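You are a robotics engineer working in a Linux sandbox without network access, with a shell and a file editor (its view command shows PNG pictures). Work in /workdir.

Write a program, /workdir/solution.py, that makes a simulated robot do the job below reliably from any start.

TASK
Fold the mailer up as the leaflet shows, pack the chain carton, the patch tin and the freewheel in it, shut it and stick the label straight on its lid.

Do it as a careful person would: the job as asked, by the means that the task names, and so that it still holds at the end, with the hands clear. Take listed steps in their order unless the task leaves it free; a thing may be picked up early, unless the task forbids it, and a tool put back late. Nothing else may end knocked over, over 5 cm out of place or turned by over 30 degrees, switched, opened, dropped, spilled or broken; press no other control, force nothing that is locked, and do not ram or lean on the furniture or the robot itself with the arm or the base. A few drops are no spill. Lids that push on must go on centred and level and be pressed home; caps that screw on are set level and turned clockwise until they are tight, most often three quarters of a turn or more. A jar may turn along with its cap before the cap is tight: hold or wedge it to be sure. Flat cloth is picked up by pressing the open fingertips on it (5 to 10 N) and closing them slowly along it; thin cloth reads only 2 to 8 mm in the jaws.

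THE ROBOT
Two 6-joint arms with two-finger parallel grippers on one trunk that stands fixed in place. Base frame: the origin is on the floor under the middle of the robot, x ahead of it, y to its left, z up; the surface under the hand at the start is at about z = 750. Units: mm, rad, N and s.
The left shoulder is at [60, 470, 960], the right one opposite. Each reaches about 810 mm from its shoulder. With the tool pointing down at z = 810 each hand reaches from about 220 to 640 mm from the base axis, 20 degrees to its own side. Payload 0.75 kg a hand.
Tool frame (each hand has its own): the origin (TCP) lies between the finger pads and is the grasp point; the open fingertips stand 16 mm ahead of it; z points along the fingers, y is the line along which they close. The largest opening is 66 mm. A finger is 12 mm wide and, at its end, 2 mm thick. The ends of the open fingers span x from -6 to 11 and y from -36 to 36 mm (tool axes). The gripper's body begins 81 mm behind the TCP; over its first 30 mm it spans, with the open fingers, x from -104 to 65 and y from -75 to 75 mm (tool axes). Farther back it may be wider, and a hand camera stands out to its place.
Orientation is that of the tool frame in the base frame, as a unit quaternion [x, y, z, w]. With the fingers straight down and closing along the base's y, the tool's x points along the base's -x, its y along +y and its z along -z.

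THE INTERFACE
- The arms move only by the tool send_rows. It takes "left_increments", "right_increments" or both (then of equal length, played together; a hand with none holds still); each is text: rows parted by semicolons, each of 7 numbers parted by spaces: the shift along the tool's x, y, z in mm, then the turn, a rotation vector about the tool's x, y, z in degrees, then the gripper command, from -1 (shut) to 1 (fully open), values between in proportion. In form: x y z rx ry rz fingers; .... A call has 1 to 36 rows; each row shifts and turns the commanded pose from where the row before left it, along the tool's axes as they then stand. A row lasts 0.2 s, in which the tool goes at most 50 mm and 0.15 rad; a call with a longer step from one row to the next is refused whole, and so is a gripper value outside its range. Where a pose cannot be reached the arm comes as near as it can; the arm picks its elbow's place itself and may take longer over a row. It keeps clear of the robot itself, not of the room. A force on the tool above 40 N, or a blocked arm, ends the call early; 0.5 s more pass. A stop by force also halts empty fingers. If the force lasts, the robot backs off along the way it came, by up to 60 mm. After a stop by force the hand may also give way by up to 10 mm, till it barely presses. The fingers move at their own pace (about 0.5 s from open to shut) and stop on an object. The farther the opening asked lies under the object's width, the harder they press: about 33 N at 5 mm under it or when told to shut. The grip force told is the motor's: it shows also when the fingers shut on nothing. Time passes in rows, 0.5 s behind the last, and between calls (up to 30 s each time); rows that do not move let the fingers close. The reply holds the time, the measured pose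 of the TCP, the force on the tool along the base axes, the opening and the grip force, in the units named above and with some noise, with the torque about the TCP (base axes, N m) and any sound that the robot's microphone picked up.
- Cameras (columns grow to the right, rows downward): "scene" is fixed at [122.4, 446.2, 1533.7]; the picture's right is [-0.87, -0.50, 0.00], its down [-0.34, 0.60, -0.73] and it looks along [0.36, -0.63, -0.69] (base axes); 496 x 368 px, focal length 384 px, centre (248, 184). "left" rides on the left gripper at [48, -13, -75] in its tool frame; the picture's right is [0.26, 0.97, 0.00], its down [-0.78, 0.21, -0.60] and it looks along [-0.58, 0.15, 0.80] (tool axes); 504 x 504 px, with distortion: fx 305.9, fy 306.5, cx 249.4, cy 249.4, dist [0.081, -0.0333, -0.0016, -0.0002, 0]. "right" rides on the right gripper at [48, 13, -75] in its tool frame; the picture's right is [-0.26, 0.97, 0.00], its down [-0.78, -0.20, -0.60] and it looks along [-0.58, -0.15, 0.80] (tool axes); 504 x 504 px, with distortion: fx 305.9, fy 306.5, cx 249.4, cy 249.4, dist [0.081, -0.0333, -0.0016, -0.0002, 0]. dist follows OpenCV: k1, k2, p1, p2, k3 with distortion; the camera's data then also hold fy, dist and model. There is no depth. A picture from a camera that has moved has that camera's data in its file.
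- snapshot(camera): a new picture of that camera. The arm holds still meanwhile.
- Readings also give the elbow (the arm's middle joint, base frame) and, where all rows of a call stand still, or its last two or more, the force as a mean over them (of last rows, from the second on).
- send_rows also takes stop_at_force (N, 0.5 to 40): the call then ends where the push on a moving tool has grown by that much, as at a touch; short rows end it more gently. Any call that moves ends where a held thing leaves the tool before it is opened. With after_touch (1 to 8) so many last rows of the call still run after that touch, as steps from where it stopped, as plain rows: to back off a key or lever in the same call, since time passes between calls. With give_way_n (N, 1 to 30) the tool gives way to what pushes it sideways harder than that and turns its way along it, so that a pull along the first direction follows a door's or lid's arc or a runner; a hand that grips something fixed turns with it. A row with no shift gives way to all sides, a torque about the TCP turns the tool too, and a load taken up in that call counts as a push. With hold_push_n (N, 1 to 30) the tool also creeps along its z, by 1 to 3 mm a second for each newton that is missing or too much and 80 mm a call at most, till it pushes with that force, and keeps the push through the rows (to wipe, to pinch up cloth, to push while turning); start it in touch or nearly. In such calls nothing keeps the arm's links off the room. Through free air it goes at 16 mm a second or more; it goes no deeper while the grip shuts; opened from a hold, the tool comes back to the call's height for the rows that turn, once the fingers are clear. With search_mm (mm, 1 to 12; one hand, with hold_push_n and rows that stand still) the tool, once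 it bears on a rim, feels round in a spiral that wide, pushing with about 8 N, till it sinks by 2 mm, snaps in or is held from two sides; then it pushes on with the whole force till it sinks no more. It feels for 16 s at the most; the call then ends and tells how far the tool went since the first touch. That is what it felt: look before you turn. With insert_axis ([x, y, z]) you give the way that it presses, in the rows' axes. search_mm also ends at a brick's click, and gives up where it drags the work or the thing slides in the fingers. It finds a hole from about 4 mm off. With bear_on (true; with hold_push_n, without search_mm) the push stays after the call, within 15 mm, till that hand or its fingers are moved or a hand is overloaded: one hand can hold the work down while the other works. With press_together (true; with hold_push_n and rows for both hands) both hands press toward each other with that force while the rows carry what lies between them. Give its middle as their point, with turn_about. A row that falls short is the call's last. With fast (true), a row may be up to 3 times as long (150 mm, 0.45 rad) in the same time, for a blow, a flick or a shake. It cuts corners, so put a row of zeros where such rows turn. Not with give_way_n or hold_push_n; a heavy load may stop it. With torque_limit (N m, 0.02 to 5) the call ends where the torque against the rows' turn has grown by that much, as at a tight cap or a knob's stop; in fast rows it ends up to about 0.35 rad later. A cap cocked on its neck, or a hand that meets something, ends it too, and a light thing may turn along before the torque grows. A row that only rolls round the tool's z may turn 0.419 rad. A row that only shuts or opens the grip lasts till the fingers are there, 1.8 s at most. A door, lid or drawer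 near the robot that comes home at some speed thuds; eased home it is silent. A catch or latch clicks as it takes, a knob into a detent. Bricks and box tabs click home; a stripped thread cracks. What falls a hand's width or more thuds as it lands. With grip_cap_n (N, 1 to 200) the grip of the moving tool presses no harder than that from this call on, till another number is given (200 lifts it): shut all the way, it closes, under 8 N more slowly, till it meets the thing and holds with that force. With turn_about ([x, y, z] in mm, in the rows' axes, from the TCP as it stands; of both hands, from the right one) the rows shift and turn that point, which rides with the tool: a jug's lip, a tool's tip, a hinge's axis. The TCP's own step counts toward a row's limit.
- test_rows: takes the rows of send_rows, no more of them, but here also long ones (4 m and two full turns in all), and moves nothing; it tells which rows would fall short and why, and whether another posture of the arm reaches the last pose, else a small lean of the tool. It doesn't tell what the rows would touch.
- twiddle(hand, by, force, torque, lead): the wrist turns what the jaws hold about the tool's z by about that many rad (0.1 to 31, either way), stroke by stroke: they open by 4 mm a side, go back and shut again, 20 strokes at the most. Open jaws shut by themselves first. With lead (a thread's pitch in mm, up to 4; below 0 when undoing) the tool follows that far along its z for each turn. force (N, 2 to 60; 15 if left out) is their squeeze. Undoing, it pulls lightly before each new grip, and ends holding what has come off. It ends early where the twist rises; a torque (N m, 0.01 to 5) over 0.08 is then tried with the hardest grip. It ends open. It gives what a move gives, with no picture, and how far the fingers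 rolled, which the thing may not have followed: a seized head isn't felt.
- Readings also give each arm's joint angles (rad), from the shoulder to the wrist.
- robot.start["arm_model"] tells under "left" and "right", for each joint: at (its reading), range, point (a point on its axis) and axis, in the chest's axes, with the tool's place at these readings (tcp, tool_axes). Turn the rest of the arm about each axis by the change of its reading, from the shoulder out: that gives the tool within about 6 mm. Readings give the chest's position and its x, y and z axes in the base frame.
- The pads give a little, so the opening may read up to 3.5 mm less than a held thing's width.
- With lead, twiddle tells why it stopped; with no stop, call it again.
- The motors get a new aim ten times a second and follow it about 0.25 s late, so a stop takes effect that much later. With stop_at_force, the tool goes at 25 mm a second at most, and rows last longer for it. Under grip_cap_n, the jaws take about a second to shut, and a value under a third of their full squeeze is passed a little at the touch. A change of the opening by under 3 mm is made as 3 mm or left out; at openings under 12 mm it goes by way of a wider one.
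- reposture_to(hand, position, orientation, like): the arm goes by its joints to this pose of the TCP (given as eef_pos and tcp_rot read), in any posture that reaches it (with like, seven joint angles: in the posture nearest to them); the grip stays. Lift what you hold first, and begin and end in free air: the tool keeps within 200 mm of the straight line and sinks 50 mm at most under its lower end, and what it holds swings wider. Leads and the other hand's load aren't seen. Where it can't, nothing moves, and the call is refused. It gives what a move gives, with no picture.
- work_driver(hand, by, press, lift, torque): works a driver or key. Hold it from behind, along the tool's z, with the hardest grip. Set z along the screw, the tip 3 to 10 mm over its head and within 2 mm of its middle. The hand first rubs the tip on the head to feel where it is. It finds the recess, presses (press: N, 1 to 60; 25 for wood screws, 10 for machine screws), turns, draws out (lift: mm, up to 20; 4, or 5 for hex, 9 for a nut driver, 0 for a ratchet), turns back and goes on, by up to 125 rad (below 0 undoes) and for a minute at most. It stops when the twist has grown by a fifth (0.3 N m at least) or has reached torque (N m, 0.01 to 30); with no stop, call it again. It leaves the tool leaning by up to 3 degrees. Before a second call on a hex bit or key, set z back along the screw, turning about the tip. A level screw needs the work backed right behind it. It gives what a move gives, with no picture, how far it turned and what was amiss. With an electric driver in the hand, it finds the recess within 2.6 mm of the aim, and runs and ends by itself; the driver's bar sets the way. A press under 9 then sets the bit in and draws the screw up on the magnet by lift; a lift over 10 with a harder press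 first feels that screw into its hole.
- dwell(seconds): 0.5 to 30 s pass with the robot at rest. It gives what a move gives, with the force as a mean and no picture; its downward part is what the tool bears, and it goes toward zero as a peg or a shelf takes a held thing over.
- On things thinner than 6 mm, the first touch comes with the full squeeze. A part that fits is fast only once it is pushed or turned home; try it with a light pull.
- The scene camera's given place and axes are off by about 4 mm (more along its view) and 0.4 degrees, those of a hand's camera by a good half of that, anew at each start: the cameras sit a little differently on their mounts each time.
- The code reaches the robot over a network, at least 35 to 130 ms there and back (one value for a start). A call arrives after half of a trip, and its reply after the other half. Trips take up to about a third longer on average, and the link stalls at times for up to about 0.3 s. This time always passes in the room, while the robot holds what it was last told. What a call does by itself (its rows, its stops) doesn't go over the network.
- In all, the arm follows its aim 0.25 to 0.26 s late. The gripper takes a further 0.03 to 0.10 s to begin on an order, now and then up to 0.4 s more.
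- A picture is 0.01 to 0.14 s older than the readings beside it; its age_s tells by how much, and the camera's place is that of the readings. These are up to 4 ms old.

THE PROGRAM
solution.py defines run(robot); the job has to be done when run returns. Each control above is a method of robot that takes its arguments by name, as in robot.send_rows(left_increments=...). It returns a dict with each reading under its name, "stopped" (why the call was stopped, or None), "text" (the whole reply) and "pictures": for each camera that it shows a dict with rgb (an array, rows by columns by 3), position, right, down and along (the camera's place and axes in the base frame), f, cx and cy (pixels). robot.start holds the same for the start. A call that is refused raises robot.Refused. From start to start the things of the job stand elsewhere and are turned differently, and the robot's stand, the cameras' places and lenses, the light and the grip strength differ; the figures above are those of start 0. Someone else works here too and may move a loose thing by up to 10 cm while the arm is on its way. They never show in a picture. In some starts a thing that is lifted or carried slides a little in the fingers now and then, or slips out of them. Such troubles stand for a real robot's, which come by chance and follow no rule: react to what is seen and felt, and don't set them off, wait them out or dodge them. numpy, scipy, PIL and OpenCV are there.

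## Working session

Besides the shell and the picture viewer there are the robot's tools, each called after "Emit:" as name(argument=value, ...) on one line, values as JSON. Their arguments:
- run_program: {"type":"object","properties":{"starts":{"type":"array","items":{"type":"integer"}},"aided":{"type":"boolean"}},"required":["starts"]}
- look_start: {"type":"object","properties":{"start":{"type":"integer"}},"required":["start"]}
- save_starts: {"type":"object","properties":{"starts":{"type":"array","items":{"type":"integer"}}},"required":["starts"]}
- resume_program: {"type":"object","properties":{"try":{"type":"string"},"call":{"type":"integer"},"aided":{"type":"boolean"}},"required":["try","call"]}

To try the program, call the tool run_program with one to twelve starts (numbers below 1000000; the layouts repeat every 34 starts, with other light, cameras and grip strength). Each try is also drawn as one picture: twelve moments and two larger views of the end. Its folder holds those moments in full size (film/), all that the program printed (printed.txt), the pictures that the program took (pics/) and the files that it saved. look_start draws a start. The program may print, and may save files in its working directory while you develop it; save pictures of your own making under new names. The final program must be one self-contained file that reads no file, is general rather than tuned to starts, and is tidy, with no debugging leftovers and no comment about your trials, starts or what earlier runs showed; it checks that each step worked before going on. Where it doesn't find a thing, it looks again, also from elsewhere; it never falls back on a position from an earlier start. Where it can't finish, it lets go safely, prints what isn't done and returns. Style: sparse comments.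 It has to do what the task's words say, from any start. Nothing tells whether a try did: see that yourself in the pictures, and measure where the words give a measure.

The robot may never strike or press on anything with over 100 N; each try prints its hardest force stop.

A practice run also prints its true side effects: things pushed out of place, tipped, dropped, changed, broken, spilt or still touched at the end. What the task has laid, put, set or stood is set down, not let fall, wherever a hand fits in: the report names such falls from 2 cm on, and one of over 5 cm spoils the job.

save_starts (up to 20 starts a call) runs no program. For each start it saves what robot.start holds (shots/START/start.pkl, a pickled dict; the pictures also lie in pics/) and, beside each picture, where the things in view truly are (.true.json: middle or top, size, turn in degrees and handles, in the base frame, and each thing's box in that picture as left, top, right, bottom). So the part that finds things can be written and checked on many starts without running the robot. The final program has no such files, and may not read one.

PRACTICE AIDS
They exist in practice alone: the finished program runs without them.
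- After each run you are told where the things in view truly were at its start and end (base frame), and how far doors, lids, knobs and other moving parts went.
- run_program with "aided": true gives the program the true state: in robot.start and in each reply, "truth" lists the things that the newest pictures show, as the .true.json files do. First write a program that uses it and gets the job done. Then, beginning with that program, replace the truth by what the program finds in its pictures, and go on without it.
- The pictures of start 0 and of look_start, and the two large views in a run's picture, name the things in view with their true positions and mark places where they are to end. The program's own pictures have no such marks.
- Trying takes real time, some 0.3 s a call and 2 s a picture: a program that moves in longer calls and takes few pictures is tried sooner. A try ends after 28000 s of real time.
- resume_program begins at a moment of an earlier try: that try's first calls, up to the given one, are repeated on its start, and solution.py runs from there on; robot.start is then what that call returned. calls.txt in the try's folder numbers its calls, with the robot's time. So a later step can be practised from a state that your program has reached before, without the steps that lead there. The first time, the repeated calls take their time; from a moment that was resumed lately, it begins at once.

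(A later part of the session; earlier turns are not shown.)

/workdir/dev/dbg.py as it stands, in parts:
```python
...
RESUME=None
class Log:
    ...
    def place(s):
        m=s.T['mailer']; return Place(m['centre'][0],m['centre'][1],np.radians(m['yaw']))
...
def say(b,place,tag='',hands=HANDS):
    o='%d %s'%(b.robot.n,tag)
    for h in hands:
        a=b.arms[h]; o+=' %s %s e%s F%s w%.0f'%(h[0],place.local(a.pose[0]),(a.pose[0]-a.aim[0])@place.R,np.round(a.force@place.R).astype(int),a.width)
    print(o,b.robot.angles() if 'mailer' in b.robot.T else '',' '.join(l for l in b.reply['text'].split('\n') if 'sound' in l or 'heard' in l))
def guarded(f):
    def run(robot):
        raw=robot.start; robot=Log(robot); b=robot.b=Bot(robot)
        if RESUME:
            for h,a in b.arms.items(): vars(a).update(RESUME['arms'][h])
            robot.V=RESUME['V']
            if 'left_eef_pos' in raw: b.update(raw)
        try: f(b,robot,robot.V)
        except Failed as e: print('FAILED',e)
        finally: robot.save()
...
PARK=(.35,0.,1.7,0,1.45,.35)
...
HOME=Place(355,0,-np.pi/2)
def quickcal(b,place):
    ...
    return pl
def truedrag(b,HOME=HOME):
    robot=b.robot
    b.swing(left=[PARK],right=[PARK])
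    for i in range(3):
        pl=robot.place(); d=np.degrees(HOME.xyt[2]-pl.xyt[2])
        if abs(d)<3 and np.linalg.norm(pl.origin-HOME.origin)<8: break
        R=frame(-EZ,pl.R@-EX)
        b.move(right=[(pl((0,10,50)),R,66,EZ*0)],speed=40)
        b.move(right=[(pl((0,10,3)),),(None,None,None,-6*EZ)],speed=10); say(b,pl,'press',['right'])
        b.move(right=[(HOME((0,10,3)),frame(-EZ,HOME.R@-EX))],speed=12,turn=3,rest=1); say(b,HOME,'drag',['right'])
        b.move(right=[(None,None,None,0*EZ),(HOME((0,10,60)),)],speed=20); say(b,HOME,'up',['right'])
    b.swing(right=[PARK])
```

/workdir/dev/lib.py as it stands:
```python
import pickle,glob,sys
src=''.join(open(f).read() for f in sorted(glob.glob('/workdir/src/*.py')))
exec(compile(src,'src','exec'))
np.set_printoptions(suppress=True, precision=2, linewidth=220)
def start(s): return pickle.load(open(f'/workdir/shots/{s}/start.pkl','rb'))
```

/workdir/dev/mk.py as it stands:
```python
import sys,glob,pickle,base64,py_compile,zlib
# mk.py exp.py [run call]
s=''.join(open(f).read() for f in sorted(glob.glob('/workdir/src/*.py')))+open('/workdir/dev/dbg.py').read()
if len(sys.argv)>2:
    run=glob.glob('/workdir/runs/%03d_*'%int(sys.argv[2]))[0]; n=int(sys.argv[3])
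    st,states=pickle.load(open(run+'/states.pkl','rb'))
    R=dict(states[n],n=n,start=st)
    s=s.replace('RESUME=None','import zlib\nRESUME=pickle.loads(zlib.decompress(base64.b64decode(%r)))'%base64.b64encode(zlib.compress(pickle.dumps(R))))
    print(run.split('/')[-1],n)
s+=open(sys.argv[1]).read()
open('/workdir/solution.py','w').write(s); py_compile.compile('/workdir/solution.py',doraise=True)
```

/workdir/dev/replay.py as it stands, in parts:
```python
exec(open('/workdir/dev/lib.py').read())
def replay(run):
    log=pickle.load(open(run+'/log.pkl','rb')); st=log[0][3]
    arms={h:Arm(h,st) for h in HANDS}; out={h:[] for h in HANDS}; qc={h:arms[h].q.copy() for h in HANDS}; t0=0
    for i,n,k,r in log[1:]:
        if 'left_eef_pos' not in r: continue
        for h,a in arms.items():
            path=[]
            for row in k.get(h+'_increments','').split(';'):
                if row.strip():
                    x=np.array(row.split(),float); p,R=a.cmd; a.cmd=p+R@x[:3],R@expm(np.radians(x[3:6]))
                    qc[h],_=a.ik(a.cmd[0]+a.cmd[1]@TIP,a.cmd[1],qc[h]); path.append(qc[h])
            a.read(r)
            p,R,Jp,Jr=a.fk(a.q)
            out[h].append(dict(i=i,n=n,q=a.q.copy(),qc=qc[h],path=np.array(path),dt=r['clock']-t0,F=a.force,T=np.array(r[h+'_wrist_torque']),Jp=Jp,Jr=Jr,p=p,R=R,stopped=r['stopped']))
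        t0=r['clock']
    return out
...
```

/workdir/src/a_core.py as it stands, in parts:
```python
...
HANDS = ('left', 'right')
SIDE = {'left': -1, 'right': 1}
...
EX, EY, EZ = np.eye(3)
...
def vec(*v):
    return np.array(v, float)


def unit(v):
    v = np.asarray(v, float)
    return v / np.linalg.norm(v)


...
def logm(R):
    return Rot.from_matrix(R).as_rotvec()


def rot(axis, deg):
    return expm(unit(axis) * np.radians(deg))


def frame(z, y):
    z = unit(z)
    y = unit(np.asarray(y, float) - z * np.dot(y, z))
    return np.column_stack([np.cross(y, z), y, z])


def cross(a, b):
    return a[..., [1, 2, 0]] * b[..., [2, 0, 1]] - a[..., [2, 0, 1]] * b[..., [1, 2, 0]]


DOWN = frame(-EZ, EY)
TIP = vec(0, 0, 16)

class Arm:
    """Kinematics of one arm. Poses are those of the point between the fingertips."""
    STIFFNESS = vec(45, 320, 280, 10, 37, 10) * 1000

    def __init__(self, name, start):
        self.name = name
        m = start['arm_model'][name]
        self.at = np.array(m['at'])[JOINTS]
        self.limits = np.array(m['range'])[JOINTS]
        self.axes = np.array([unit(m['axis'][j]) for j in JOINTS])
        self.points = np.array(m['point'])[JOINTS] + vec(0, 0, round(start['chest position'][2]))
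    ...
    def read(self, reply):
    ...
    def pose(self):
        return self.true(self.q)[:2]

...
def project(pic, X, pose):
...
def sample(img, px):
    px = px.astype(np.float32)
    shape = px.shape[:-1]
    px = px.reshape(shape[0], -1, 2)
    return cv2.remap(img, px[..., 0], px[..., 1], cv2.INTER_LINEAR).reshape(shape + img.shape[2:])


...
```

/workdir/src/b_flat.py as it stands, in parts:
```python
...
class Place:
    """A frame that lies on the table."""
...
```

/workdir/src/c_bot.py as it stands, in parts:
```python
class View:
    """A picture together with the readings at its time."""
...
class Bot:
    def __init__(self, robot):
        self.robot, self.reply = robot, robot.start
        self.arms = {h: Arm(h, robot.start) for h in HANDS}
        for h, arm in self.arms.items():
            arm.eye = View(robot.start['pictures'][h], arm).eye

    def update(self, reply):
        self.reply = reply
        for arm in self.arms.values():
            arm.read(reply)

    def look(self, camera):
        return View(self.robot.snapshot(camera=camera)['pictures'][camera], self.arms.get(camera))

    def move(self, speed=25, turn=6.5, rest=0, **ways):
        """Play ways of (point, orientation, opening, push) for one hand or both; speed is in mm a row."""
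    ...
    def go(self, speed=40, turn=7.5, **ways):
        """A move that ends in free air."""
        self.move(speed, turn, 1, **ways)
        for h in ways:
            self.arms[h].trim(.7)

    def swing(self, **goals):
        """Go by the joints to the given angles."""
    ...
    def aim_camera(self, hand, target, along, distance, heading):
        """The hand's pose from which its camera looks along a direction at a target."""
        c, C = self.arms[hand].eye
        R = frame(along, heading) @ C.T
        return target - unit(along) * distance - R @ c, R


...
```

```bash
cd /workdir && sed -i 's/STIFFNESS = vec(45, 320, 280, 10, 37, 10)/STIFFNESS = vec(150, 320, 330, 50, 115, 30)/' src/a_core.py && python3 - <<'E'
s=open('dev/dbg.py').read()
s=s[:s.index("def truedrag")]+'''def lean(h,p,tilt,roll=0):
    out=unit((p-vec(60,-470*SIDE[h],0))*[1,1,0]); z=np.sin(np.radians(tilt))*out-np.cos(np.radians(tilt))*EZ
    return frame(z,np.cross(EZ,out))@rot(EZ,roll*SIDE[h])
def truedrag(b,HOME=HOME):
    robot=b.robot
    b.swing(left=[PARK],right=[PARK])
    for i in range(3):
        pl=robot.place(); d=np.degrees(HOME.xyt[2]-pl.xyt[2])
        if abs(d)<2.5 and np.linalg.norm(pl.origin-HOME.origin)<8: break
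        at={'left':vec(-135,20,4),'right':vec(125,20,4)}
        b.go(**{h:[(pl(at[h])+50*EZ,lean(h,pl(at[h]),20),0,0*EZ)] for h in HANDS})
        b.move(**{h:[(pl(at[h]),),(None,None,None,-7*EZ)] for h in HANDS},speed=10); say(b,pl,'press')
        b.move(**{h:[(HOME(at[h]),lean(h,HOME(at[h]),20))] for h in HANDS},speed=10,turn=3,rest=1); say(b,HOME,'drag')
        b.go(**{h:[(None,None,None,0*EZ),(HOME(at[h])+40*EZ,)] for h in HANDS},speed=20)
    b.swing(left=[PARK],right=[PARK])
'''
open('dev/dbg.py','w').write(s)
E
cat > dev/e10.py <<'E'
@guarded
def run(b,robot,V):
    truedrag(b,Place(355,-25,-np.pi/2))
    pl=quickcal(b,robot.place())
    T=vec(350,-20,900)
    b.go(left=[b.aim_camera('left',T+vec(0,0,50),vec(.25,-1,0),260,vec(0,0,-1))]); 
    for roll,w in ((0,66),(90,66),(90,0),(0,0),(-90,0)):
        a=unit(vec(.25,-1,0))
        b.go(right=[(T,frame(-EZ,np.cross(a,EZ))@rot(EZ,roll),w)]); b.go(right=[(T,)])
        b.look('left')
    b.swing(left=[PARK],right=[PARK])
    b.swing(right=[(1.43,0.1,1.7,-0.4,1.1,2.82)]); b.look('right'); print(len(robot.fresh))
    b.swing(right=[PARK]); print(robot.n)
E
python3 dev/mk.py dev/e10.py
```

```text
(no output)
```

Emit:
run_program(starts=[19], aided=true)

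```text
start 19: the program ran to its end; ended at 74 s after 32 calls; force stops 0; side effects: none; picture: runs/016_start19/film.png
truly, at the start (base frame, mm): mailer middle [372.0, -137.0, 751.0], turned -95.0 degrees; chain carton middle [560.0, 206.0, 759.0], turned 68.0 degrees; mailer inside top [376.0, -137.0, 753.0], turned -95.0 degrees; patch tin middle [429.0, 210.0, 758.0], turned 79.0 degrees; freewheel middle [348.0, 291.0, 758.0], turned 173.0 degrees; mailer left inner wall middle [390.0, 56.0, 751.0], turned to 0.0 degrees (shut 90.0, open 0.0); mailer left wall top middle [387.0, 22.0, 751.0], turned to 0.0 degrees (shut 90.0, open 0.0); mailer left outer wall middle [383.0, -13.0, 751.0], turned to -0.0 degrees (shut 90.0, open 0.0); mailer left front ear middle [296.0, -14.0, 751.0], turned to -0.0 degrees (shut 90.0, open 0.0); mailer front wall middle [284.0, -129.0, 751.0], turned to 0.0 degrees (shut 90.0, open 0.0); mailer right front ear middle [275.0, -243.0, 751.0], turned to -0.0 degrees (shut 90.0, open 0.0); mailer left back ear middle [469.0, -31.0, 751.0], turned to 0.0 degrees (shut 90.0, open 0.0); mailer right outer wall middle [360.0, -261.0, 751.0], turned to -0.0 degrees (shut 90.0, open 0.0); mailer back wall middle [460.0, -145.0, 751.0], turned to -0.0 degrees (shut 90.0, open 0.0); mailer right wall top middle [357.0, -296.0, 751.0], turned to 0.0 degrees (shut 90.0, open 0.0); mailer right back ear middle [447.0, -260.0, 751.0], turned to 0.0 degrees (shut 90.0, open 0.0)
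truly, at the end (base frame, mm): mailer middle [355.0, -31.0, 752.0], turned -91.0 degrees; chain carton middle [560.0, 206.0, 759.0], turned 68.0 degrees; mailer inside top [359.0, -31.0, 753.0], turned -91.0 degrees; patch tin middle [431.0, 222.0, 758.0], turned 71.0 degrees; freewheel middle [348.0, 291.0, 758.0], turned 173.0 degrees; label middle [484.0, -493.0, 825.0], turned -111.0 degrees; mailer right inner wall middle [352.0, -225.0, 752.0], turned to -0.0 degrees (shut 90.0, open 0.0); mailer right wall top middle [352.0, -191.0, 752.0], turned to 0.3 degrees (shut 90.0, open 0.0); label feeder middle [522.0, -508.0, 787.0], turned -111.0 degrees; mailer left inner wall middle [359.0, 163.0, 752.0], turned to 0.1 degrees (shut 90.0, open 0.0); mailer right outer wall middle [353.0, -156.0, 752.0], turned to 0.0 degrees (shut 90.0, open 0.0); mailer right back ear middle [440.0, -148.0, 752.0], turned to 0.1 degrees (shut 90.0, open 0.0); mailer left wall top middle [358.0, 129.0, 752.0], turned to 0.4 degrees (shut 90.0, open 0.0); mailer right front ear middle [267.0, -144.0, 752.0], turned to 0.0 degrees (shut 90.0, open 0.0); mailer right lid wing middle [528.0, -139.0, 752.0], turned to 0.1 degrees (shut 90.0, open 0.0); mailer left outer wall middle [358.0, 94.0, 752.0], turned to 0.0 degrees (shut 90.0, open 0.0)
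truly, parts that move: mailer left inner wall turns from 90 (shut) to 0 (open) degrees: 0 at the start, 0 to 0.1 on the way, 0.1 at the end; mailer left wall top turns from 90 (shut) to 0 (open) degrees: 0 at the start, 0 to 0.4 on the way, 0.4 at the end; mailer left outer wall turns from 90 (shut) to 0 (open) degrees: -0 at the start, -0.1 to -0 on the way, 0 at the end; mailer left front ear turns from 90 (shut) to 0 (open) degrees: -0 at the start, -0 to -0 on the way, 0 at the end; mailer front wall turns from 90 (shut) to 0 (open) degrees: 0 at the start, 0 to 0.1 on the way, 0.1 at the end; mailer right front ear turns from 90 (shut) to 0 (open) degrees: -0 at the start, -0 to -0 on the way, 0 at the end; mailer left back ear turns from 90 (shut) to 0 (open) degrees: 0 at the start, 0 to 0 on the way, 0 at the end; mailer right outer wall turns from 90 (shut) to 0 (open) degrees: -0 at the start, -0 to -0 on the way, 0 at the end
3 press l [-134.7   18.1    5. ] e[ 0.3 -1.9  1. ] F[ 4  2 15] w0 r [124.9  18.9   3.1] e[-0.1 -1.1 -0.9] F[0 2 7] w0 [372 -137 751 y-95 t0]  
4 drag l [-132.6   19.5    5.6] e[ 2.4 -0.5  1.6] F[8 5 1] w0 r [126.7  20.    1.9] e[ 1.7 -0.  -2.1] F[ 7 -4  7] w0 [361 -48 752 y-92 t0]  
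7 press l [-135.2   19.4    5. ] e[-0.2 -0.6  1. ] F[-3 -2 11] w0 r [127.4  18.9   2.1] e[ 2.4 -1.1 -1.9] F[ 2 -1  6] w0 [361 -48 751 y-92 t0]  
8 drag l [-135.9   18.2    5.6] e[-0.9 -1.8  1.6] F[8 7 0] w0 r [126.6  19.1   2. ] e[ 1.6 -0.9 -2. ] F[ 6 -5  3] w0 [355 -32 752 y-91 t0]  
cal 10 [359.  -27.6] -91.05501763094514 true [355. -31.] -91.0 [0.8 1.1 1.  1.8 2.1 1.1 1.8 1.4 3.5 2.3]
calibrated at call 32
FAILED the left hand cannot reach [312. 133. 964.] [ 0.7  0.8  2.3  2.6  2.2 -0.2]
```

```bash
cd /workdir && cat > dev/e10.py <<'E'
@guarded
def run(b,robot,V):
    pl=Place(*V['pl'])
    p=vec(270,130,900)
    b.go(left=[(p,lean('left',p,45),66)]); 
    v=b.look('left'); c,C=v.pose; a=unit(C[:,2]*[1,1,0]); T=c+a*260; T[2]=c[2]-70
    print(c,C[:,2],T)
    for roll,w in ((0,66),(90,66),(90,0),(0,0),(-90,0)):
        try: b.go(right=[(T,frame(-EZ,np.cross(EZ,a))@rot(EZ,roll),w)]); b.go(right=[(T,)])
        except Failed as e: print(e); continue
        b.look('left')
    b.swing(left=[PARK],right=[PARK])
    b.swing(right=[(1.43,0.1,1.7,-0.4,1.1,2.82)]); b.look('right'); print(len(robot.fresh))
    b.swing(right=[PARK]); print(robot.n)
E
python3 dev/mk.py dev/e10.py 16 32
```

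```text
016_start19 32
```

Emit:
resume_program(try="016_start19", call=32, aided=true)

```text
start 19: the program ran to its end; ended at 96 s after 15 calls; force stops 0; side effects: none; picture: runs/017_start19/film.png
truly, at the start (base frame, mm): mailer middle [372.0, -137.0, 751.0], turned -95.0 degrees; chain carton middle [560.0, 206.0, 759.0], turned 68.0 degrees; mailer inside top [376.0, -137.0, 753.0], turned -95.0 degrees; patch tin middle [429.0, 210.0, 758.0], turned 79.0 degrees; freewheel middle [348.0, 291.0, 758.0], turned 173.0 degrees; mailer left inner wall middle [390.0, 56.0, 751.0], turned to 0.0 degrees (shut 90.0, open 0.0); mailer left wall top middle [387.0, 22.0, 751.0], turned to 0.0 degrees (shut 90.0, open 0.0); mailer left outer wall middle [383.0, -13.0, 751.0], turned to -0.0 degrees (shut 90.0, open 0.0); mailer left front ear middle [296.0, -14.0, 751.0], turned to -0.0 degrees (shut 90.0, open 0.0); mailer front wall middle [284.0, -129.0, 751.0], turned to 0.0 degrees (shut 90.0, open 0.0); mailer right front ear middle [275.0, -243.0, 751.0], turned to -0.0 degrees (shut 90.0, open 0.0); mailer left back ear middle [469.0, -31.0, 751.0], turned to 0.0 degrees (shut 90.0, open 0.0); mailer right outer wall middle [360.0, -261.0, 751.0], turned to -0.0 degrees (shut 90.0, open 0.0); mailer back wall middle [460.0, -145.0, 751.0], turned to -0.0 degrees (shut 90.0, open 0.0); mailer right wall top middle [357.0, -296.0, 751.0], turned to 0.0 degrees (shut 90.0, open 0.0); mailer right back ear middle [447.0, -260.0, 751.0], turned to 0.0 degrees (shut 90.0, open 0.0)
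truly, at the end (base frame, mm): mailer middle [355.0, -31.0, 752.0], turned -91.0 degrees; chain carton middle [560.0, 206.0, 759.0], turned 68.0 degrees; mailer inside top [359.0, -31.0, 753.0], turned -91.0 degrees; patch tin middle [431.0, 222.0, 758.0], turned 71.0 degrees; freewheel middle [348.0, 291.0, 758.0], turned 173.0 degrees; label middle [484.0, -493.0, 825.0], turned -111.0 degrees; mailer right inner wall middle [352.0, -225.0, 752.0], turned to -0.0 degrees (shut 90.0, open 0.0); label feeder middle [522.0, -508.0, 787.0], turned -111.0 degrees; mailer right wall top middle [352.0, -191.0, 752.0], turned to 0.3 degrees (shut 90.0, open 0.0); mailer left inner wall middle [359.0, 163.0, 752.0], turned to 0.1 degrees (shut 90.0, open 0.0); mailer right outer wall middle [353.0, -156.0, 752.0], turned to 0.0 degrees (shut 90.0, open 0.0); mailer right back ear middle [440.0, -148.0, 752.0], turned to 0.1 degrees (shut 90.0, open 0.0); mailer left wall top middle [358.0, 129.0, 752.0], turned to 0.4 degrees (shut 90.0, open 0.0); mailer right front ear middle [267.0, -144.0, 752.0], turned to 0.0 degrees (shut 90.0, open 0.0); mailer right lid wing middle [528.0, -139.0, 752.0], turned to 0.1 degrees (shut 90.0, open 0.0); mailer left outer wall middle [358.0, 94.0, 752.0], turned to 0.0 degrees (shut 90.0, open 0.0)
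truly, parts that move: mailer left inner wall turns from 90 (shut) to 0 (open) degrees: 0 at the start, 0 to 0.1 on the way, 0.1 at the end; mailer left wall top turns from 90 (shut) to 0 (open) degrees: 0 at the start, 0 to 0.4 on the way, 0.4 at the end; mailer left outer wall turns from 90 (shut) to 0 (open) degrees: -0 at the start, -0.1 to -0 on the way, 0 at the end; mailer left front ear turns from 90 (shut) to 0 (open) degrees: -0 at the start, -0 to -0 on the way, 0 at the end; mailer front wall turns from 90 (shut) to 0 (open) degrees: 0 at the start, 0 to 0.1 on the way, 0.1 at the end; mailer right front ear turns from 90 (shut) to 0 (open) degrees: -0 at the start, -0 to -0 on the way, 0 at the end; mailer left back ear turns from 90 (shut) to 0 (open) degrees: 0 at the start, 0 to 0 on the way, 0 at the end; mailer right outer wall turns from 90 (shut) to 0 (open) degrees: -0 at the start, -0 to -0 on the way, 0 at the end
[207.3 206.2 928.8] [ 0.6 -0.7 -0.2] [376.5   8.8 858.8]
the right hand cannot reach [377.   9. 859.] [ 1.   0.9  0.7 -0.1  1.5  3.1]
the right hand cannot reach [377.   9. 859.] [ 1.   0.9  0.7 -0.1  1.5  3.1]
16
47
```

```bash
cd /workdir && cat > tmp/a.py <<'E'
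exec(open('/workdir/dev/lib.py').read())
run='runs/017_start19'
log=pickle.load(open(run+'/log.pkl','rb')); st,S=pickle.load(open(run+'/states.pkl','rb'))
arms={h:Arm(h,st) for h in HANDS}; ims=[]
for i,n,k,r in log[1:]:
    if 'left_eef_pos' in r:
        for h,a in arms.items(): vars(a).update(S[i]['arms'][h]); a.read(r)
    if n=='snapshot' and k['camera']=='left':
        v=View(r['pictures']['left'],arms['left']); p,R=arms['right'].pose
        if np.linalg.norm(p-vec(376,9,859))>20: continue
        d=R.T@(p-v.pose[0]); ax=0 if abs(d[1])>abs(d[0]) else 1
        g=np.stack(np.meshgrid(np.arange(-120,120,.5),np.arange(-180,20,.5)),-1)
        X=p+g[...,:1]*R[:,ax]+g[...,1:]*R[:,2]
        im=sample(v.pic['rgb'],project(v.pic,X,v.pose)); im=(255*(im/255.)**.5).astype(np.uint8)
        for x in range(-120,121,20): cv2.line(im,(240+2*x,392),(240+2*x,400),(255,0,0)); cv2.line(im,(240+2*x,358),(240+2*x,362),(255,0,0))
        for z in range(-180,1,20): cv2.line(im,(238,360+2*z),(242,360+2*z),(255,0,0))
        cv2.putText(im,'xy'[ax]+' w%d'%arms['right'].width,(5,15),0,.5,(255,255,0)); ims.append(im); print(i,d)
cv2.imwrite('tmp/m.png',cv2.resize(np.hstack(ims)[...,::-1],None,fx=1.3,fy=1.3))
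E
python3 tmp/a.py
```

```text
37 [-259.34    0.91   72.33]
40 [-260.15    0.38   73.05]
43 [   1.16 -262.57   71.77]
```

View /workdir/tmp/m.png

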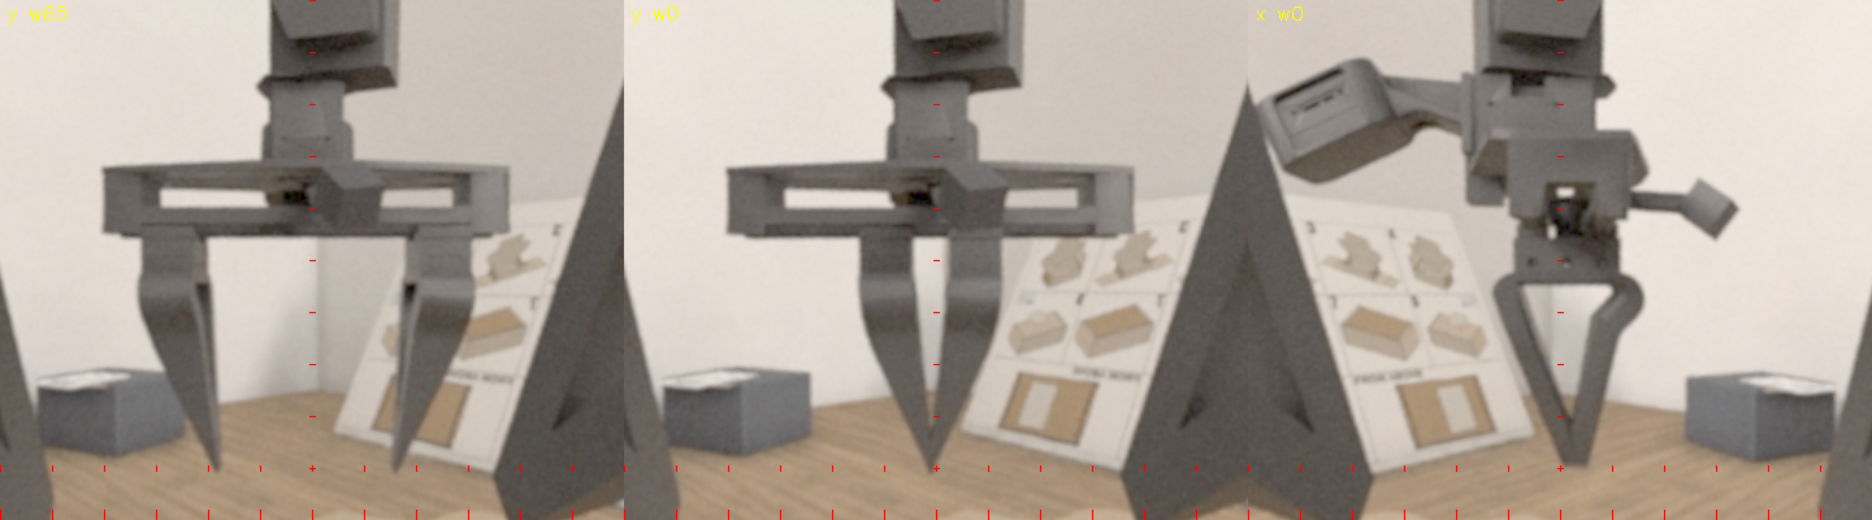

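```bash
cd /workdir && cat > tmp/a.py <<'E'
exec(open('/workdir/dev/lib.py').read())
ims=[]
for h in HANDS:
  for s in (0,19,7):
    st=start(s); a=Arm(h,st); v=View(st['pictures'][h],a); c,C=v.eye
    im=(255*(v.pic['rgb']/255.)**.6).astype(np.uint8)
    if s==19: ims.append(cv2.resize(im,(480,480)))
    if s==0: print(c,a.width,project(v.pic,[(x,y,0) for y in(-33,33) for x in (0,10)],(c,C)))
    if s!=19:
      row=[]
      for y in (-33,33):
        P=project(v.pic,[(0,y,0),(10,y,0),(0,y,-10),(0,y*1.06,0)],(c,C)); o=P[0].astype(int)-30
        cr=cv2.resize(im[o[1]:o[1]+60,o[0]:o[0]+60],None,fx=4,fy=4,interpolation=cv2.INTER_CUBIC)
        for p,col in zip(P,((255,0,0),(0,255,0),(0,0,255),(255,255,0))): cv2.circle(cr,tuple(((p-o+.5)*4).astype(int)),2,col,-1)
        row.append(cr)
      ims.append(np.vstack(row))
cv2.imwrite('tmp/m.png',np.hstack(ims)[...,::-1])
E
python3 tmp/a.py
```

```text
[ 48.14 -12.41 -90.07] 66.0 [[146.27 183.02]
 [148.01 152.03]
 [340.37 228.32]
 [353.66 203.28]]
[ 48.38  12.71 -91.07] 66.0 [[158.24 227.68]
 [144.97 202.85]
 [350.21 182.1 ]
 [348.26 151.43]]
```

View /workdir/tmp/m.png

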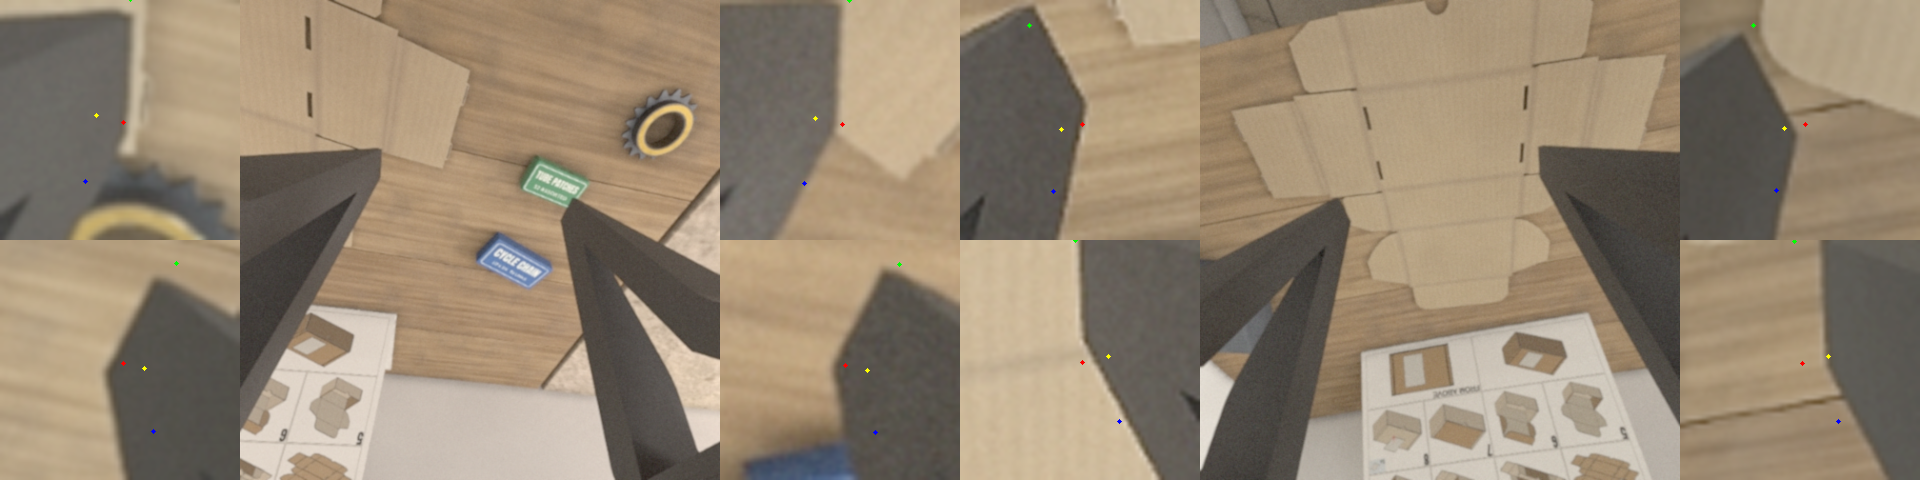

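```bash
cd /workdir && sed -i 's/^TIP = vec(0, 0, 16)/TIP = vec(4.7, 0, 16)/' src/a_core.py && cat > tmp/a.py <<'E'
exec(open('/workdir/dev/lib.py').read())
for h in HANDS:
  E=[]
  for s in range(34):
    st=start(s); a=Arm(h,st); v=View(st['pictures'][h],a); E.append(np.r_[v.eye[0],np.degrees(logm(v.eye[1])),v.pic['f'],v.pic['cx'],v.pic['cy']])
  print(np.mean(E,0),np.std(E,0))
E
python3 tmp/a.py
python3 - <<'E'
s=open('/workdir/dev/dbg.py').read()
s=s.replace("vars(a).update(RESUME['arms'][h])","vars(a).update({k:v for k,v in RESUME['arms'][h].items() if k!='eye'})")
s+='''
def arc(h0,axis,r0,a):
    return h0+rot(axis,a)@r0
def wait(b,pl,s=3):
    b.update(b.robot.dwell(seconds=s)); say(b,pl,'wait',[])
'''
open('/workdir/dev/dbg.py','w').write(s)
E
cat > dev/e11.py <<'E'
@guarded
def run(b,robot,V):
    pl=Place(*V['pl'])
    W=lambda *p: pl(p); D=lambda *d: pl.R@vec(*d)
    # hold
    p=W(-60,25,3)
    b.go(left=[(p+40*EZ,lean('left',p,30),0)])
    b.move(left=[(p+2*EZ,),(None,None,None,-6*EZ)],speed=8); say(b,pl,'hold',['left'])
    # front wall
    RR=frame(D(-.45,.1,-1),D(0,-1,0))
    RR=frame(D(-.3,.0,-1),D(-1,0,0))
    b.go(right=[(W(60,-132,50),RR,0)]); b.go(right=[(W(60,-132,10),)]); say(b,pl,'',['right'])
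    b.move(right=[(W(60,-132,0),),(W(60,-124,0),None,None,D(0,0,-1)),(None,None,None,D(0,3,-1))],speed=3); say(b,pl,'push',['right'])
    for a in (10,20,30,40):
        a=np.radians(a); r=63
        b.move(right=[(W(60,-56.5-4.7-r*np.cos(a),r*np.sin(a)),None,None,D(0,3*np.cos(a),-3*np.sin(a)))],speed=3); say(b,pl,'up',['right'])
    b.move(right=[(None,None,None,0*EZ),(W(60,-135,40),)],speed=5); say(b,pl,'off',['right'])
    wait(b,pl);wait(b,pl,20)
E
python3 dev/mk.py dev/e11.py 17 47
```

```text
[ 42.99 -12.61 -90.23 -31.15 -23.96  72.43 305.9  249.4  249.4 ] [0.58 0.51 0.19 0.06 0.07 0.06 0.   0.   0.  ]
[ 43.02  12.61 -91.3  -25.66 -33.37 100.8  305.9  249.4  249.4 ] [0.4  0.42 0.17 0.09 0.08 0.06 0.   0.   0.  ]
017_start19 47
```

Emit:
resume_program(try="017_start19", call=47, aided=true)

```text
start 19: the program ran to its end; ended at 139 s after 12 calls; force stops 0; side effects: spares box is still touched; picture: runs/018_start19/film.png
truly, at the start (base frame, mm): mailer middle [372.0, -137.0, 751.0], turned -95.0 degrees; chain carton middle [560.0, 206.0, 759.0], turned 68.0 degrees; mailer inside top [376.0, -137.0, 753.0], turned -95.0 degrees; patch tin middle [429.0, 210.0, 758.0], turned 79.0 degrees; freewheel middle [348.0, 291.0, 758.0], turned 173.0 degrees; mailer left inner wall middle [390.0, 56.0, 751.0], turned to 0.0 degrees (shut 90.0, open 0.0); mailer left wall top middle [387.0, 22.0, 751.0], turned to 0.0 degrees (shut 90.0, open 0.0); mailer left outer wall middle [383.0, -13.0, 751.0], turned to -0.0 degrees (shut 90.0, open 0.0); mailer left front ear middle [296.0, -14.0, 751.0], turned to -0.0 degrees (shut 90.0, open 0.0); mailer front wall middle [284.0, -129.0, 751.0], turned to 0.0 degrees (shut 90.0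, open 0.0); mailer right front ear middle [275.0, -243.0, 751.0], turned to -0.0 degrees (shut 90.0, open 0.0); mailer left back ear middle [469.0, -31.0, 751.0], turned to 0.0 degrees (shut 90.0, open 0.0); mailer right outer wall middle [360.0, -261.0, 751.0], turned to -0.0 degrees (shut 90.0, open 0.0); mailer back wall middle [460.0, -145.0, 751.0], turned to -0.0 degrees (shut 90.0, open 0.0); mailer right wall top middle [357.0, -296.0, 751.0], turned to 0.0 degrees (shut 90.0, open 0.0); mailer right back ear middle [447.0, -260.0, 751.0], turned to 0.0 degrees (shut 90.0, open 0.0)
truly, at the end (base frame, mm): mailer middle [357.0, -32.0, 751.0], turned -91.0 degrees; chain carton middle [560.0, 206.0, 759.0], turned 68.0 degrees; mailer inside top [361.0, -33.0, 753.0], turned -91.0 degrees; patch tin middle [431.0, 222.0, 758.0], turned 71.0 degrees; freewheel middle [348.0, 291.0, 758.0], turned 173.0 degrees; label middle [484.0, -493.0, 825.0], turned -111.0 degrees; mailer left outer wall middle [359.0, 93.0, 751.0], turned to 0.0 degrees (shut 90.0, open 0.0); mailer left back ear middle [445.0, 81.0, 752.0], turned to 0.0 degrees (shut 90.0, open 0.0); mailer right front ear middle [268.0, -146.0, 752.0], turned to 0.0 degrees (shut 90.0, open 0.0); mailer back wall middle [445.0, -34.0, 751.0], turned to 0.0 degrees (shut 90.0, open 0.0); mailer front wall middle [269.0, -31.0, 752.0], turned to 0.1 degrees (shut 90.0, open 0.0); mailer left wall top middle [360.0, 127.0, 752.0], turned to 0.4 degrees (shut 90.0, open 0.0); mailer left front ear middle [272.0, 84.0, 752.0], turned to 0.0 degrees (shut 90.0, open 0.0); mailer left inner wall middle [360.0, 162.0, 752.0], turned to 0.1 degrees (shut 90.0, open 0.0); mailer right outer wall middle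 [354.0, -157.0, 751.0], turned to -0.0 degrees (shut 90.0, open 0.0); mailer left lid wing middle [533.0, 69.0, 752.0], turned to 0.0 degrees (shut 90.0, open 0.0)
truly, parts that move: mailer left inner wall turns from 90 (shut) to 0 (open) degrees: 0 at the start, 0 to 0.1 on the way, 0.1 at the end; mailer left wall top turns from 90 (shut) to 0 (open) degrees: 0 at the start, 0 to 0.4 on the way, 0.4 at the end; mailer left outer wall turns from 90 (shut) to 0 (open) degrees: -0 at the start, -0 to -0 on the way, 0 at the end; mailer left front ear turns from 90 (shut) to 0 (open) degrees: -0 at the start, -0 to -0 on the way, 0 at the end; mailer front wall turns from 90 (shut) to 0 (open) degrees: 0 at the start, 0 to 0.1 on the way, 0.1 at the end; mailer right front ear turns from 90 (shut) to 0 (open) degrees: -0 at the start, -0 to -0 on the way, 0 at the end; mailer left back ear turns from 90 (shut) to 0 (open) degrees: 0 at the start, 0 to 0 on the way, 0 at the end; mailer right outer wall turns from 90 (shut) to 0 (open) degrees: -0 at the start, -0 to -0 on the way, -0 at the end
49 hold l [-59.1  23.8   5.4] e[ 0.9 -1.2  0.4] F[-6 -4  8] w0 [356 -32 751 y-91 t0]  
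51  r [  60.3 -131.7   12.5] e[0.3 0.3 2.5] F[-2  1  3] w0 [356 -32 751 y-91 t0]  
52 push r [  60.6 -119.6    5.7] e[0.6 4.4 5.7] F[ 5 -2  4] w0 [356 -32 751 y-91 t0]  
53 up r [  59.9 -115.6   14.7] e[-0.1  7.6  3.8] F[ 0 -1 -5] w0 [356 -32 751 y-91 t0]  
54 up r [  59.9 -115.8   25.2] e[-0.1  4.6  3.6] F[-1  0 -6] w0 [356 -32 751 y-91 t0]  
55 up r [  60.6 -111.8   34.2] e[0.6 3.9 2.7] F[ 0 -1 -7] w0 [356 -32 751 y-91 t0]  
56 up r [  61.5 -105.4   42.2] e[1.5 4.1 1.7] F[ 0  0 -6] w0 [356 -32 751 y-91 t0]  
57 off r [  61.8 -134.2   42.6] e[1.8 0.8 2.6] F[-6  4 -3] w0 [356 -32 751 y-91 t0]  
58 wait [356 -32 751 y-91 t0]  
59 wait [357 -32 751 y-91 t0]
```

```bash
cd /workdir && cat > dev/e11.py <<'E'
@guarded
def run(b,robot,V):
    pl=Place(*V['pl'])
    W=lambda *p: pl(p); D=lambda *d: pl.R@vec(*d)
    p=W(-65,25,3)
    b.go(left=[(p+40*EZ,lean('left',p,30),0)])
    b.move(left=[(p+2*EZ,),(None,None,None,-6*EZ)],speed=8); say(b,pl,'hold',['left'])
    RR=frame(D(-.2,.12,-1),D(0,-1,0)); off=-33*RR[:,1]   # trailing finger at +y
    def T(v,z): return W(50,v,z)+off
    b.go(right=[(T(-128,50),RR,66)]); b.go(right=[(T(-128,10),)]); say(b,pl,'',['right'])
    b.move(right=[(T(-128,0),),(T(-119,0),None,None,D(0,0,-1)),(None,None,None,D(0,2,-1))],speed=3); say(b,pl,'push',['right'])
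    for a in (10,20,30,40):
        a=np.radians(a); r=63
        b.move(right=[(T(-56.5-r*np.cos(a),r*np.sin(a)),None,None,D(0,2*np.cos(a),-2*np.sin(a)))],speed=3); say(b,pl,'up',['right'])
    b.move(right=[(None,None,None,0*EZ),(T(-128,40),)],speed=5); say(b,pl,'off',['right'])
    wait(b,pl,10)
    rest=robot.T['mailer front wall']['now']
    for top in (60,90,110,130):
        a=np.radians(rest); dz=-10
        def P(a,r=63): a=np.radians(a); return T(-56.5-r*np.cos(a),r*np.sin(a)-10)
        b.move(right=[(P(rest)+D(0,-10,0),)],speed=8)
        way=[(P(a),None,None,D(0,1.5*(a<70),0)) for a in np.linspace(rest,top,8)]
        b.move(right=way,speed=5); say(b,pl,'to %d'%top,['right'])
        b.move(right=[(P(a)+D(0,-6,0),None,None,0*EZ) for a in np.linspace(top,top-35,4)],speed=8); say(b,pl,'off',[])
        rest=robot.T['mailer front wall']['now']
    wait(b,pl,30)
    b.look('scene')
E
python3 dev/mk.py dev/e11.py 17 47
```

```text
017_start19 47
```

Emit:
resume_program(try="017_start19", call=47, aided=true)

```text
start 19: the program ran to its end; ended at 196 s after 26 calls; force stops 0; side effects: spares box is still touched; picture: runs/019_start19/film.png
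truly, at the start (base frame, mm): mailer middle [372.0, -137.0, 751.0], turned -95.0 degrees; chain carton middle [560.0, 206.0, 759.0], turned 68.0 degrees; mailer inside top [376.0, -137.0, 753.0], turned -95.0 degrees; patch tin middle [429.0, 210.0, 758.0], turned 79.0 degrees; freewheel middle [348.0, 291.0, 758.0], turned 173.0 degrees; mailer left inner wall middle [390.0, 56.0, 751.0], turned to 0.0 degrees (shut 90.0, open 0.0); mailer left wall top middle [387.0, 22.0, 751.0], turned to 0.0 degrees (shut 90.0, open 0.0); mailer left outer wall middle [383.0, -13.0, 751.0], turned to -0.0 degrees (shut 90.0, open 0.0); mailer left front ear middle [296.0, -14.0, 751.0], turned to -0.0 degrees (shut 90.0, open 0.0); mailer front wall middle [284.0, -129.0, 751.0], turned to 0.0 degrees (shut 90.0, open 0.0); mailer right front ear middle [275.0, -243.0, 751.0], turned to -0.0 degrees (shut 90.0, open 0.0); mailer left back ear middle [469.0, -31.0, 751.0], turned to 0.0 degrees (shut 90.0, open 0.0); mailer right outer wall middle [360.0, -261.0, 751.0], turned to -0.0 degrees (shut 90.0, open 0.0); mailer back wall middle [460.0, -145.0, 751.0], turned to -0.0 degrees (shut 90.0, open 0.0); mailer right wall top middle [357.0, -296.0, 751.0], turned to 0.0 degrees (shut 90.0, open 0.0); mailer right back ear middle [447.0, -260.0, 751.0], turned to 0.0 degrees (shut 90.0, open 0.0)
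truly, at the end (base frame, mm): mailer middle [357.0, -32.0, 751.0], turned -91.0 degrees; chain carton middle [560.0, 206.0, 759.0], turned 68.0 degrees; mailer inside top [361.0, -33.0, 753.0], turned -91.0 degrees; patch tin middle [431.0, 222.0, 758.0], turned 71.0 degrees; freewheel middle [348.0, 291.0, 758.0], turned 173.0 degrees; label middle [484.0, -493.0, 825.0], turned -111.0 degrees; mailer left outer wall middle [359.0, 92.0, 751.0], turned to 0.0 degrees (shut 90.0, open 0.0); mailer left back ear middle [445.0, 81.0, 752.0], turned to 0.0 degrees (shut 90.0, open 0.0); mailer left wall top middle [360.0, 127.0, 752.0], turned to 0.3 degrees (shut 90.0, open 0.0); mailer back wall middle [445.0, -34.0, 751.0], turned to 0.0 degrees (shut 90.0, open 0.0); mailer left front ear middle [272.0, 84.0, 752.0], turned to 0.0 degrees (shut 90.0, open 0.0); mailer front wall middle [269.0, -31.0, 752.0], turned to 0.1 degrees (shut 90.0, open 0.0); mailer right outer wall middle [354.0, -157.0, 752.0], turned to -0.0 degrees (shut 90.0, open 0.0); mailer left inner wall middle [360.0, 162.0, 752.0], turned to 0.1 degrees (shut 90.0, open 0.0); mailer right front ear middle [268.0, -146.0, 752.0], turned to 0.0 degrees (shut 90.0, open 0.0); mailer left lid wing middle [533.0, 69.0, 752.0], turned to 0.0 degrees (shut 90.0, open 0.0)
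truly, parts that move: mailer left inner wall turns from 90 (shut) to 0 (open) degrees: 0 at the start, 0 to 0.1 on the way, 0.1 at the end; mailer left wall top turns from 90 (shut) to 0 (open) degrees: 0 at the start, 0 to 0.3 on the way, 0.3 at the end; mailer left outer wall turns from 90 (shut) to 0 (open) degrees: -0 at the start, -0 to -0 on the way, 0 at the end; mailer left front ear turns from 90 (shut) to 0 (open) degrees: -0 at the start, -0 to -0 on the way, 0 at the end; mailer front wall turns from 90 (shut) to 0 (open) degrees: 0 at the start, 0 to 0.1 on the way, 0.1 at the end; mailer right front ear turns from 90 (shut) to 0 (open) degrees: -0 at the start, -0 to -0 on the way, 0 at the end; mailer left back ear turns from 90 (shut) to 0 (open) degrees: 0 at the start, 0 to 0 on the way, 0 at the end; mailer right outer wall turns from 90 (shut) to 0 (open) degrees: -0 at the start, -0 to -0 on the way, -0 at the end
49 hold l [-64.4  24.9   5.4] e[ 0.6 -0.1  0.4] F[-4 -3  8] w0 [356 -32 751 y-91 t0]  
51  r [ 52.4 -95.   17.3] e[1.6 0.2 3.5] F[-1  1  3] w66 [356 -32 751 y-91 t0]  
52 push r [ 51.4 -82.6  13.7] e[0.6 3.6 9.9] F[ 7 -3  3] w66 [356 -32 751 y-91 t0]  
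53 up r [ 50.2 -81.   22.8] e[-0.5  4.8  8. ] F[-1 -1 -6] w66 [356 -32 751 y-91 t0]  
54 up r [ 50.8 -79.5  34.3] e[0.1 3.4 8.9] F[ 0 -1 -7] w66 [356 -32 751 y-91 t0]  
55 up r [ 50.9 -75.3  42.5] e[0.2 3.  7.2] F[ 0  0 -6] w66 [356 -32 751 y-91 t0]  
56 up r [ 51.5 -69.3  51.2] e[0.7 2.7 6.9] F[ 0 -1 -6] w66 [356 -32 751 y-91 t0]  
57 off r [ 51.6 -94.3  51.6] e[0.9 0.9 7.8] F[-8  5 -4] w66 [356 -32 751 y-91 t0]  
58 wait [356 -32 751 y-91 t0]  
60 to 60 r [ 50.5 -51.7  68.1] e[-0.2  3.5 19.8] F[ 0 -1 -6] w66 [356 -32 751 y-91 t0]  
61 off [356 -32 751 y-91 t0]  
63 to 90 r [ 49.4 -23.2  79.6] e[-1.4  0.6 22.8] F[ 7 -5  1] w66 [356 -32 751 y-91 t0]  
64 off [356 -32 751 y-91 t0]  
66 to 110 r [51.2 -2.9 75. ] e[ 0.5 -0.7 22. ] F[ 8 -5  0] w66 [356 -32 751 y-91 t0]  
67 off [356 -32 751 y-91 t0]  
70 to 130 r [49.8 16.1 65. ] e[-1.  -0.7 22.9] F[ 7 -6  2] w66 [356 -32 751 y-91 t0]  
71 off [356 -32 751 y-91 t0]  
72 wait [357 -32 751 y-91 t0]
```

```bash
cd /workdir && cat > dev/e7.py <<'E'
import re
def rows_to(arm,poses):
    p0,R0=arm.cmd; out=[]
    for p,R,w in poses:
        p=p-R@TIP
        out.append(' '.join('%.3f'%x for x in np.r_[R0.T@(p-p0),np.degrees(logm(R0.T@R)),w/33-1])); p0,R0=p,R
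    return '; '.join(out)
@guarded
def run(b,robot,V):
    b.swing(left=[PARK],right=[PARK])
    def t(tag,p0,d,R,w):
        P=[vec(330,-150,850)]+[p0+d*i for i in range(34)]
        r=robot.test_rows(right_increments=rows_to(b.arms['right'],[(p,R,w) for p in P]))['text']
        m=re.search(r'\(row (\d+): (.*?); short by ([\d.]+)',r)
        print(tag,(P[int(m[1])-1]-unit(d)*float(m[3]),m[2][-14:]) if m else 'free')
    for nm,y in (('camslab',EY),('rail',EX),('diag',EX+EY),('d405slab',-EY)):
        for tilt in ((0,0),(.2,0),(.4,0),(0,.3),(0,.6),(0,1),(-.2,.3)):
            R=frame(vec(*tilt,-1),y)
            t('%s %s'%(nm,tilt),vec(330,-100,750),vec(-5,0,0),R,0)
    R=frame(-EZ,EX)
    for z in (760,770,780,790,810,830,850): t('rail z',vec(270,-100,z),vec(-5,0,0),R,0)
    t('rail open',vec(270,-100,800),vec(-5,0,0),R,66)
    t('down',vec(120,-150,900),vec(0,0,-3),R,0)
E
python3 dev/mk.py dev/e7.py
```

```text
(no output)
```

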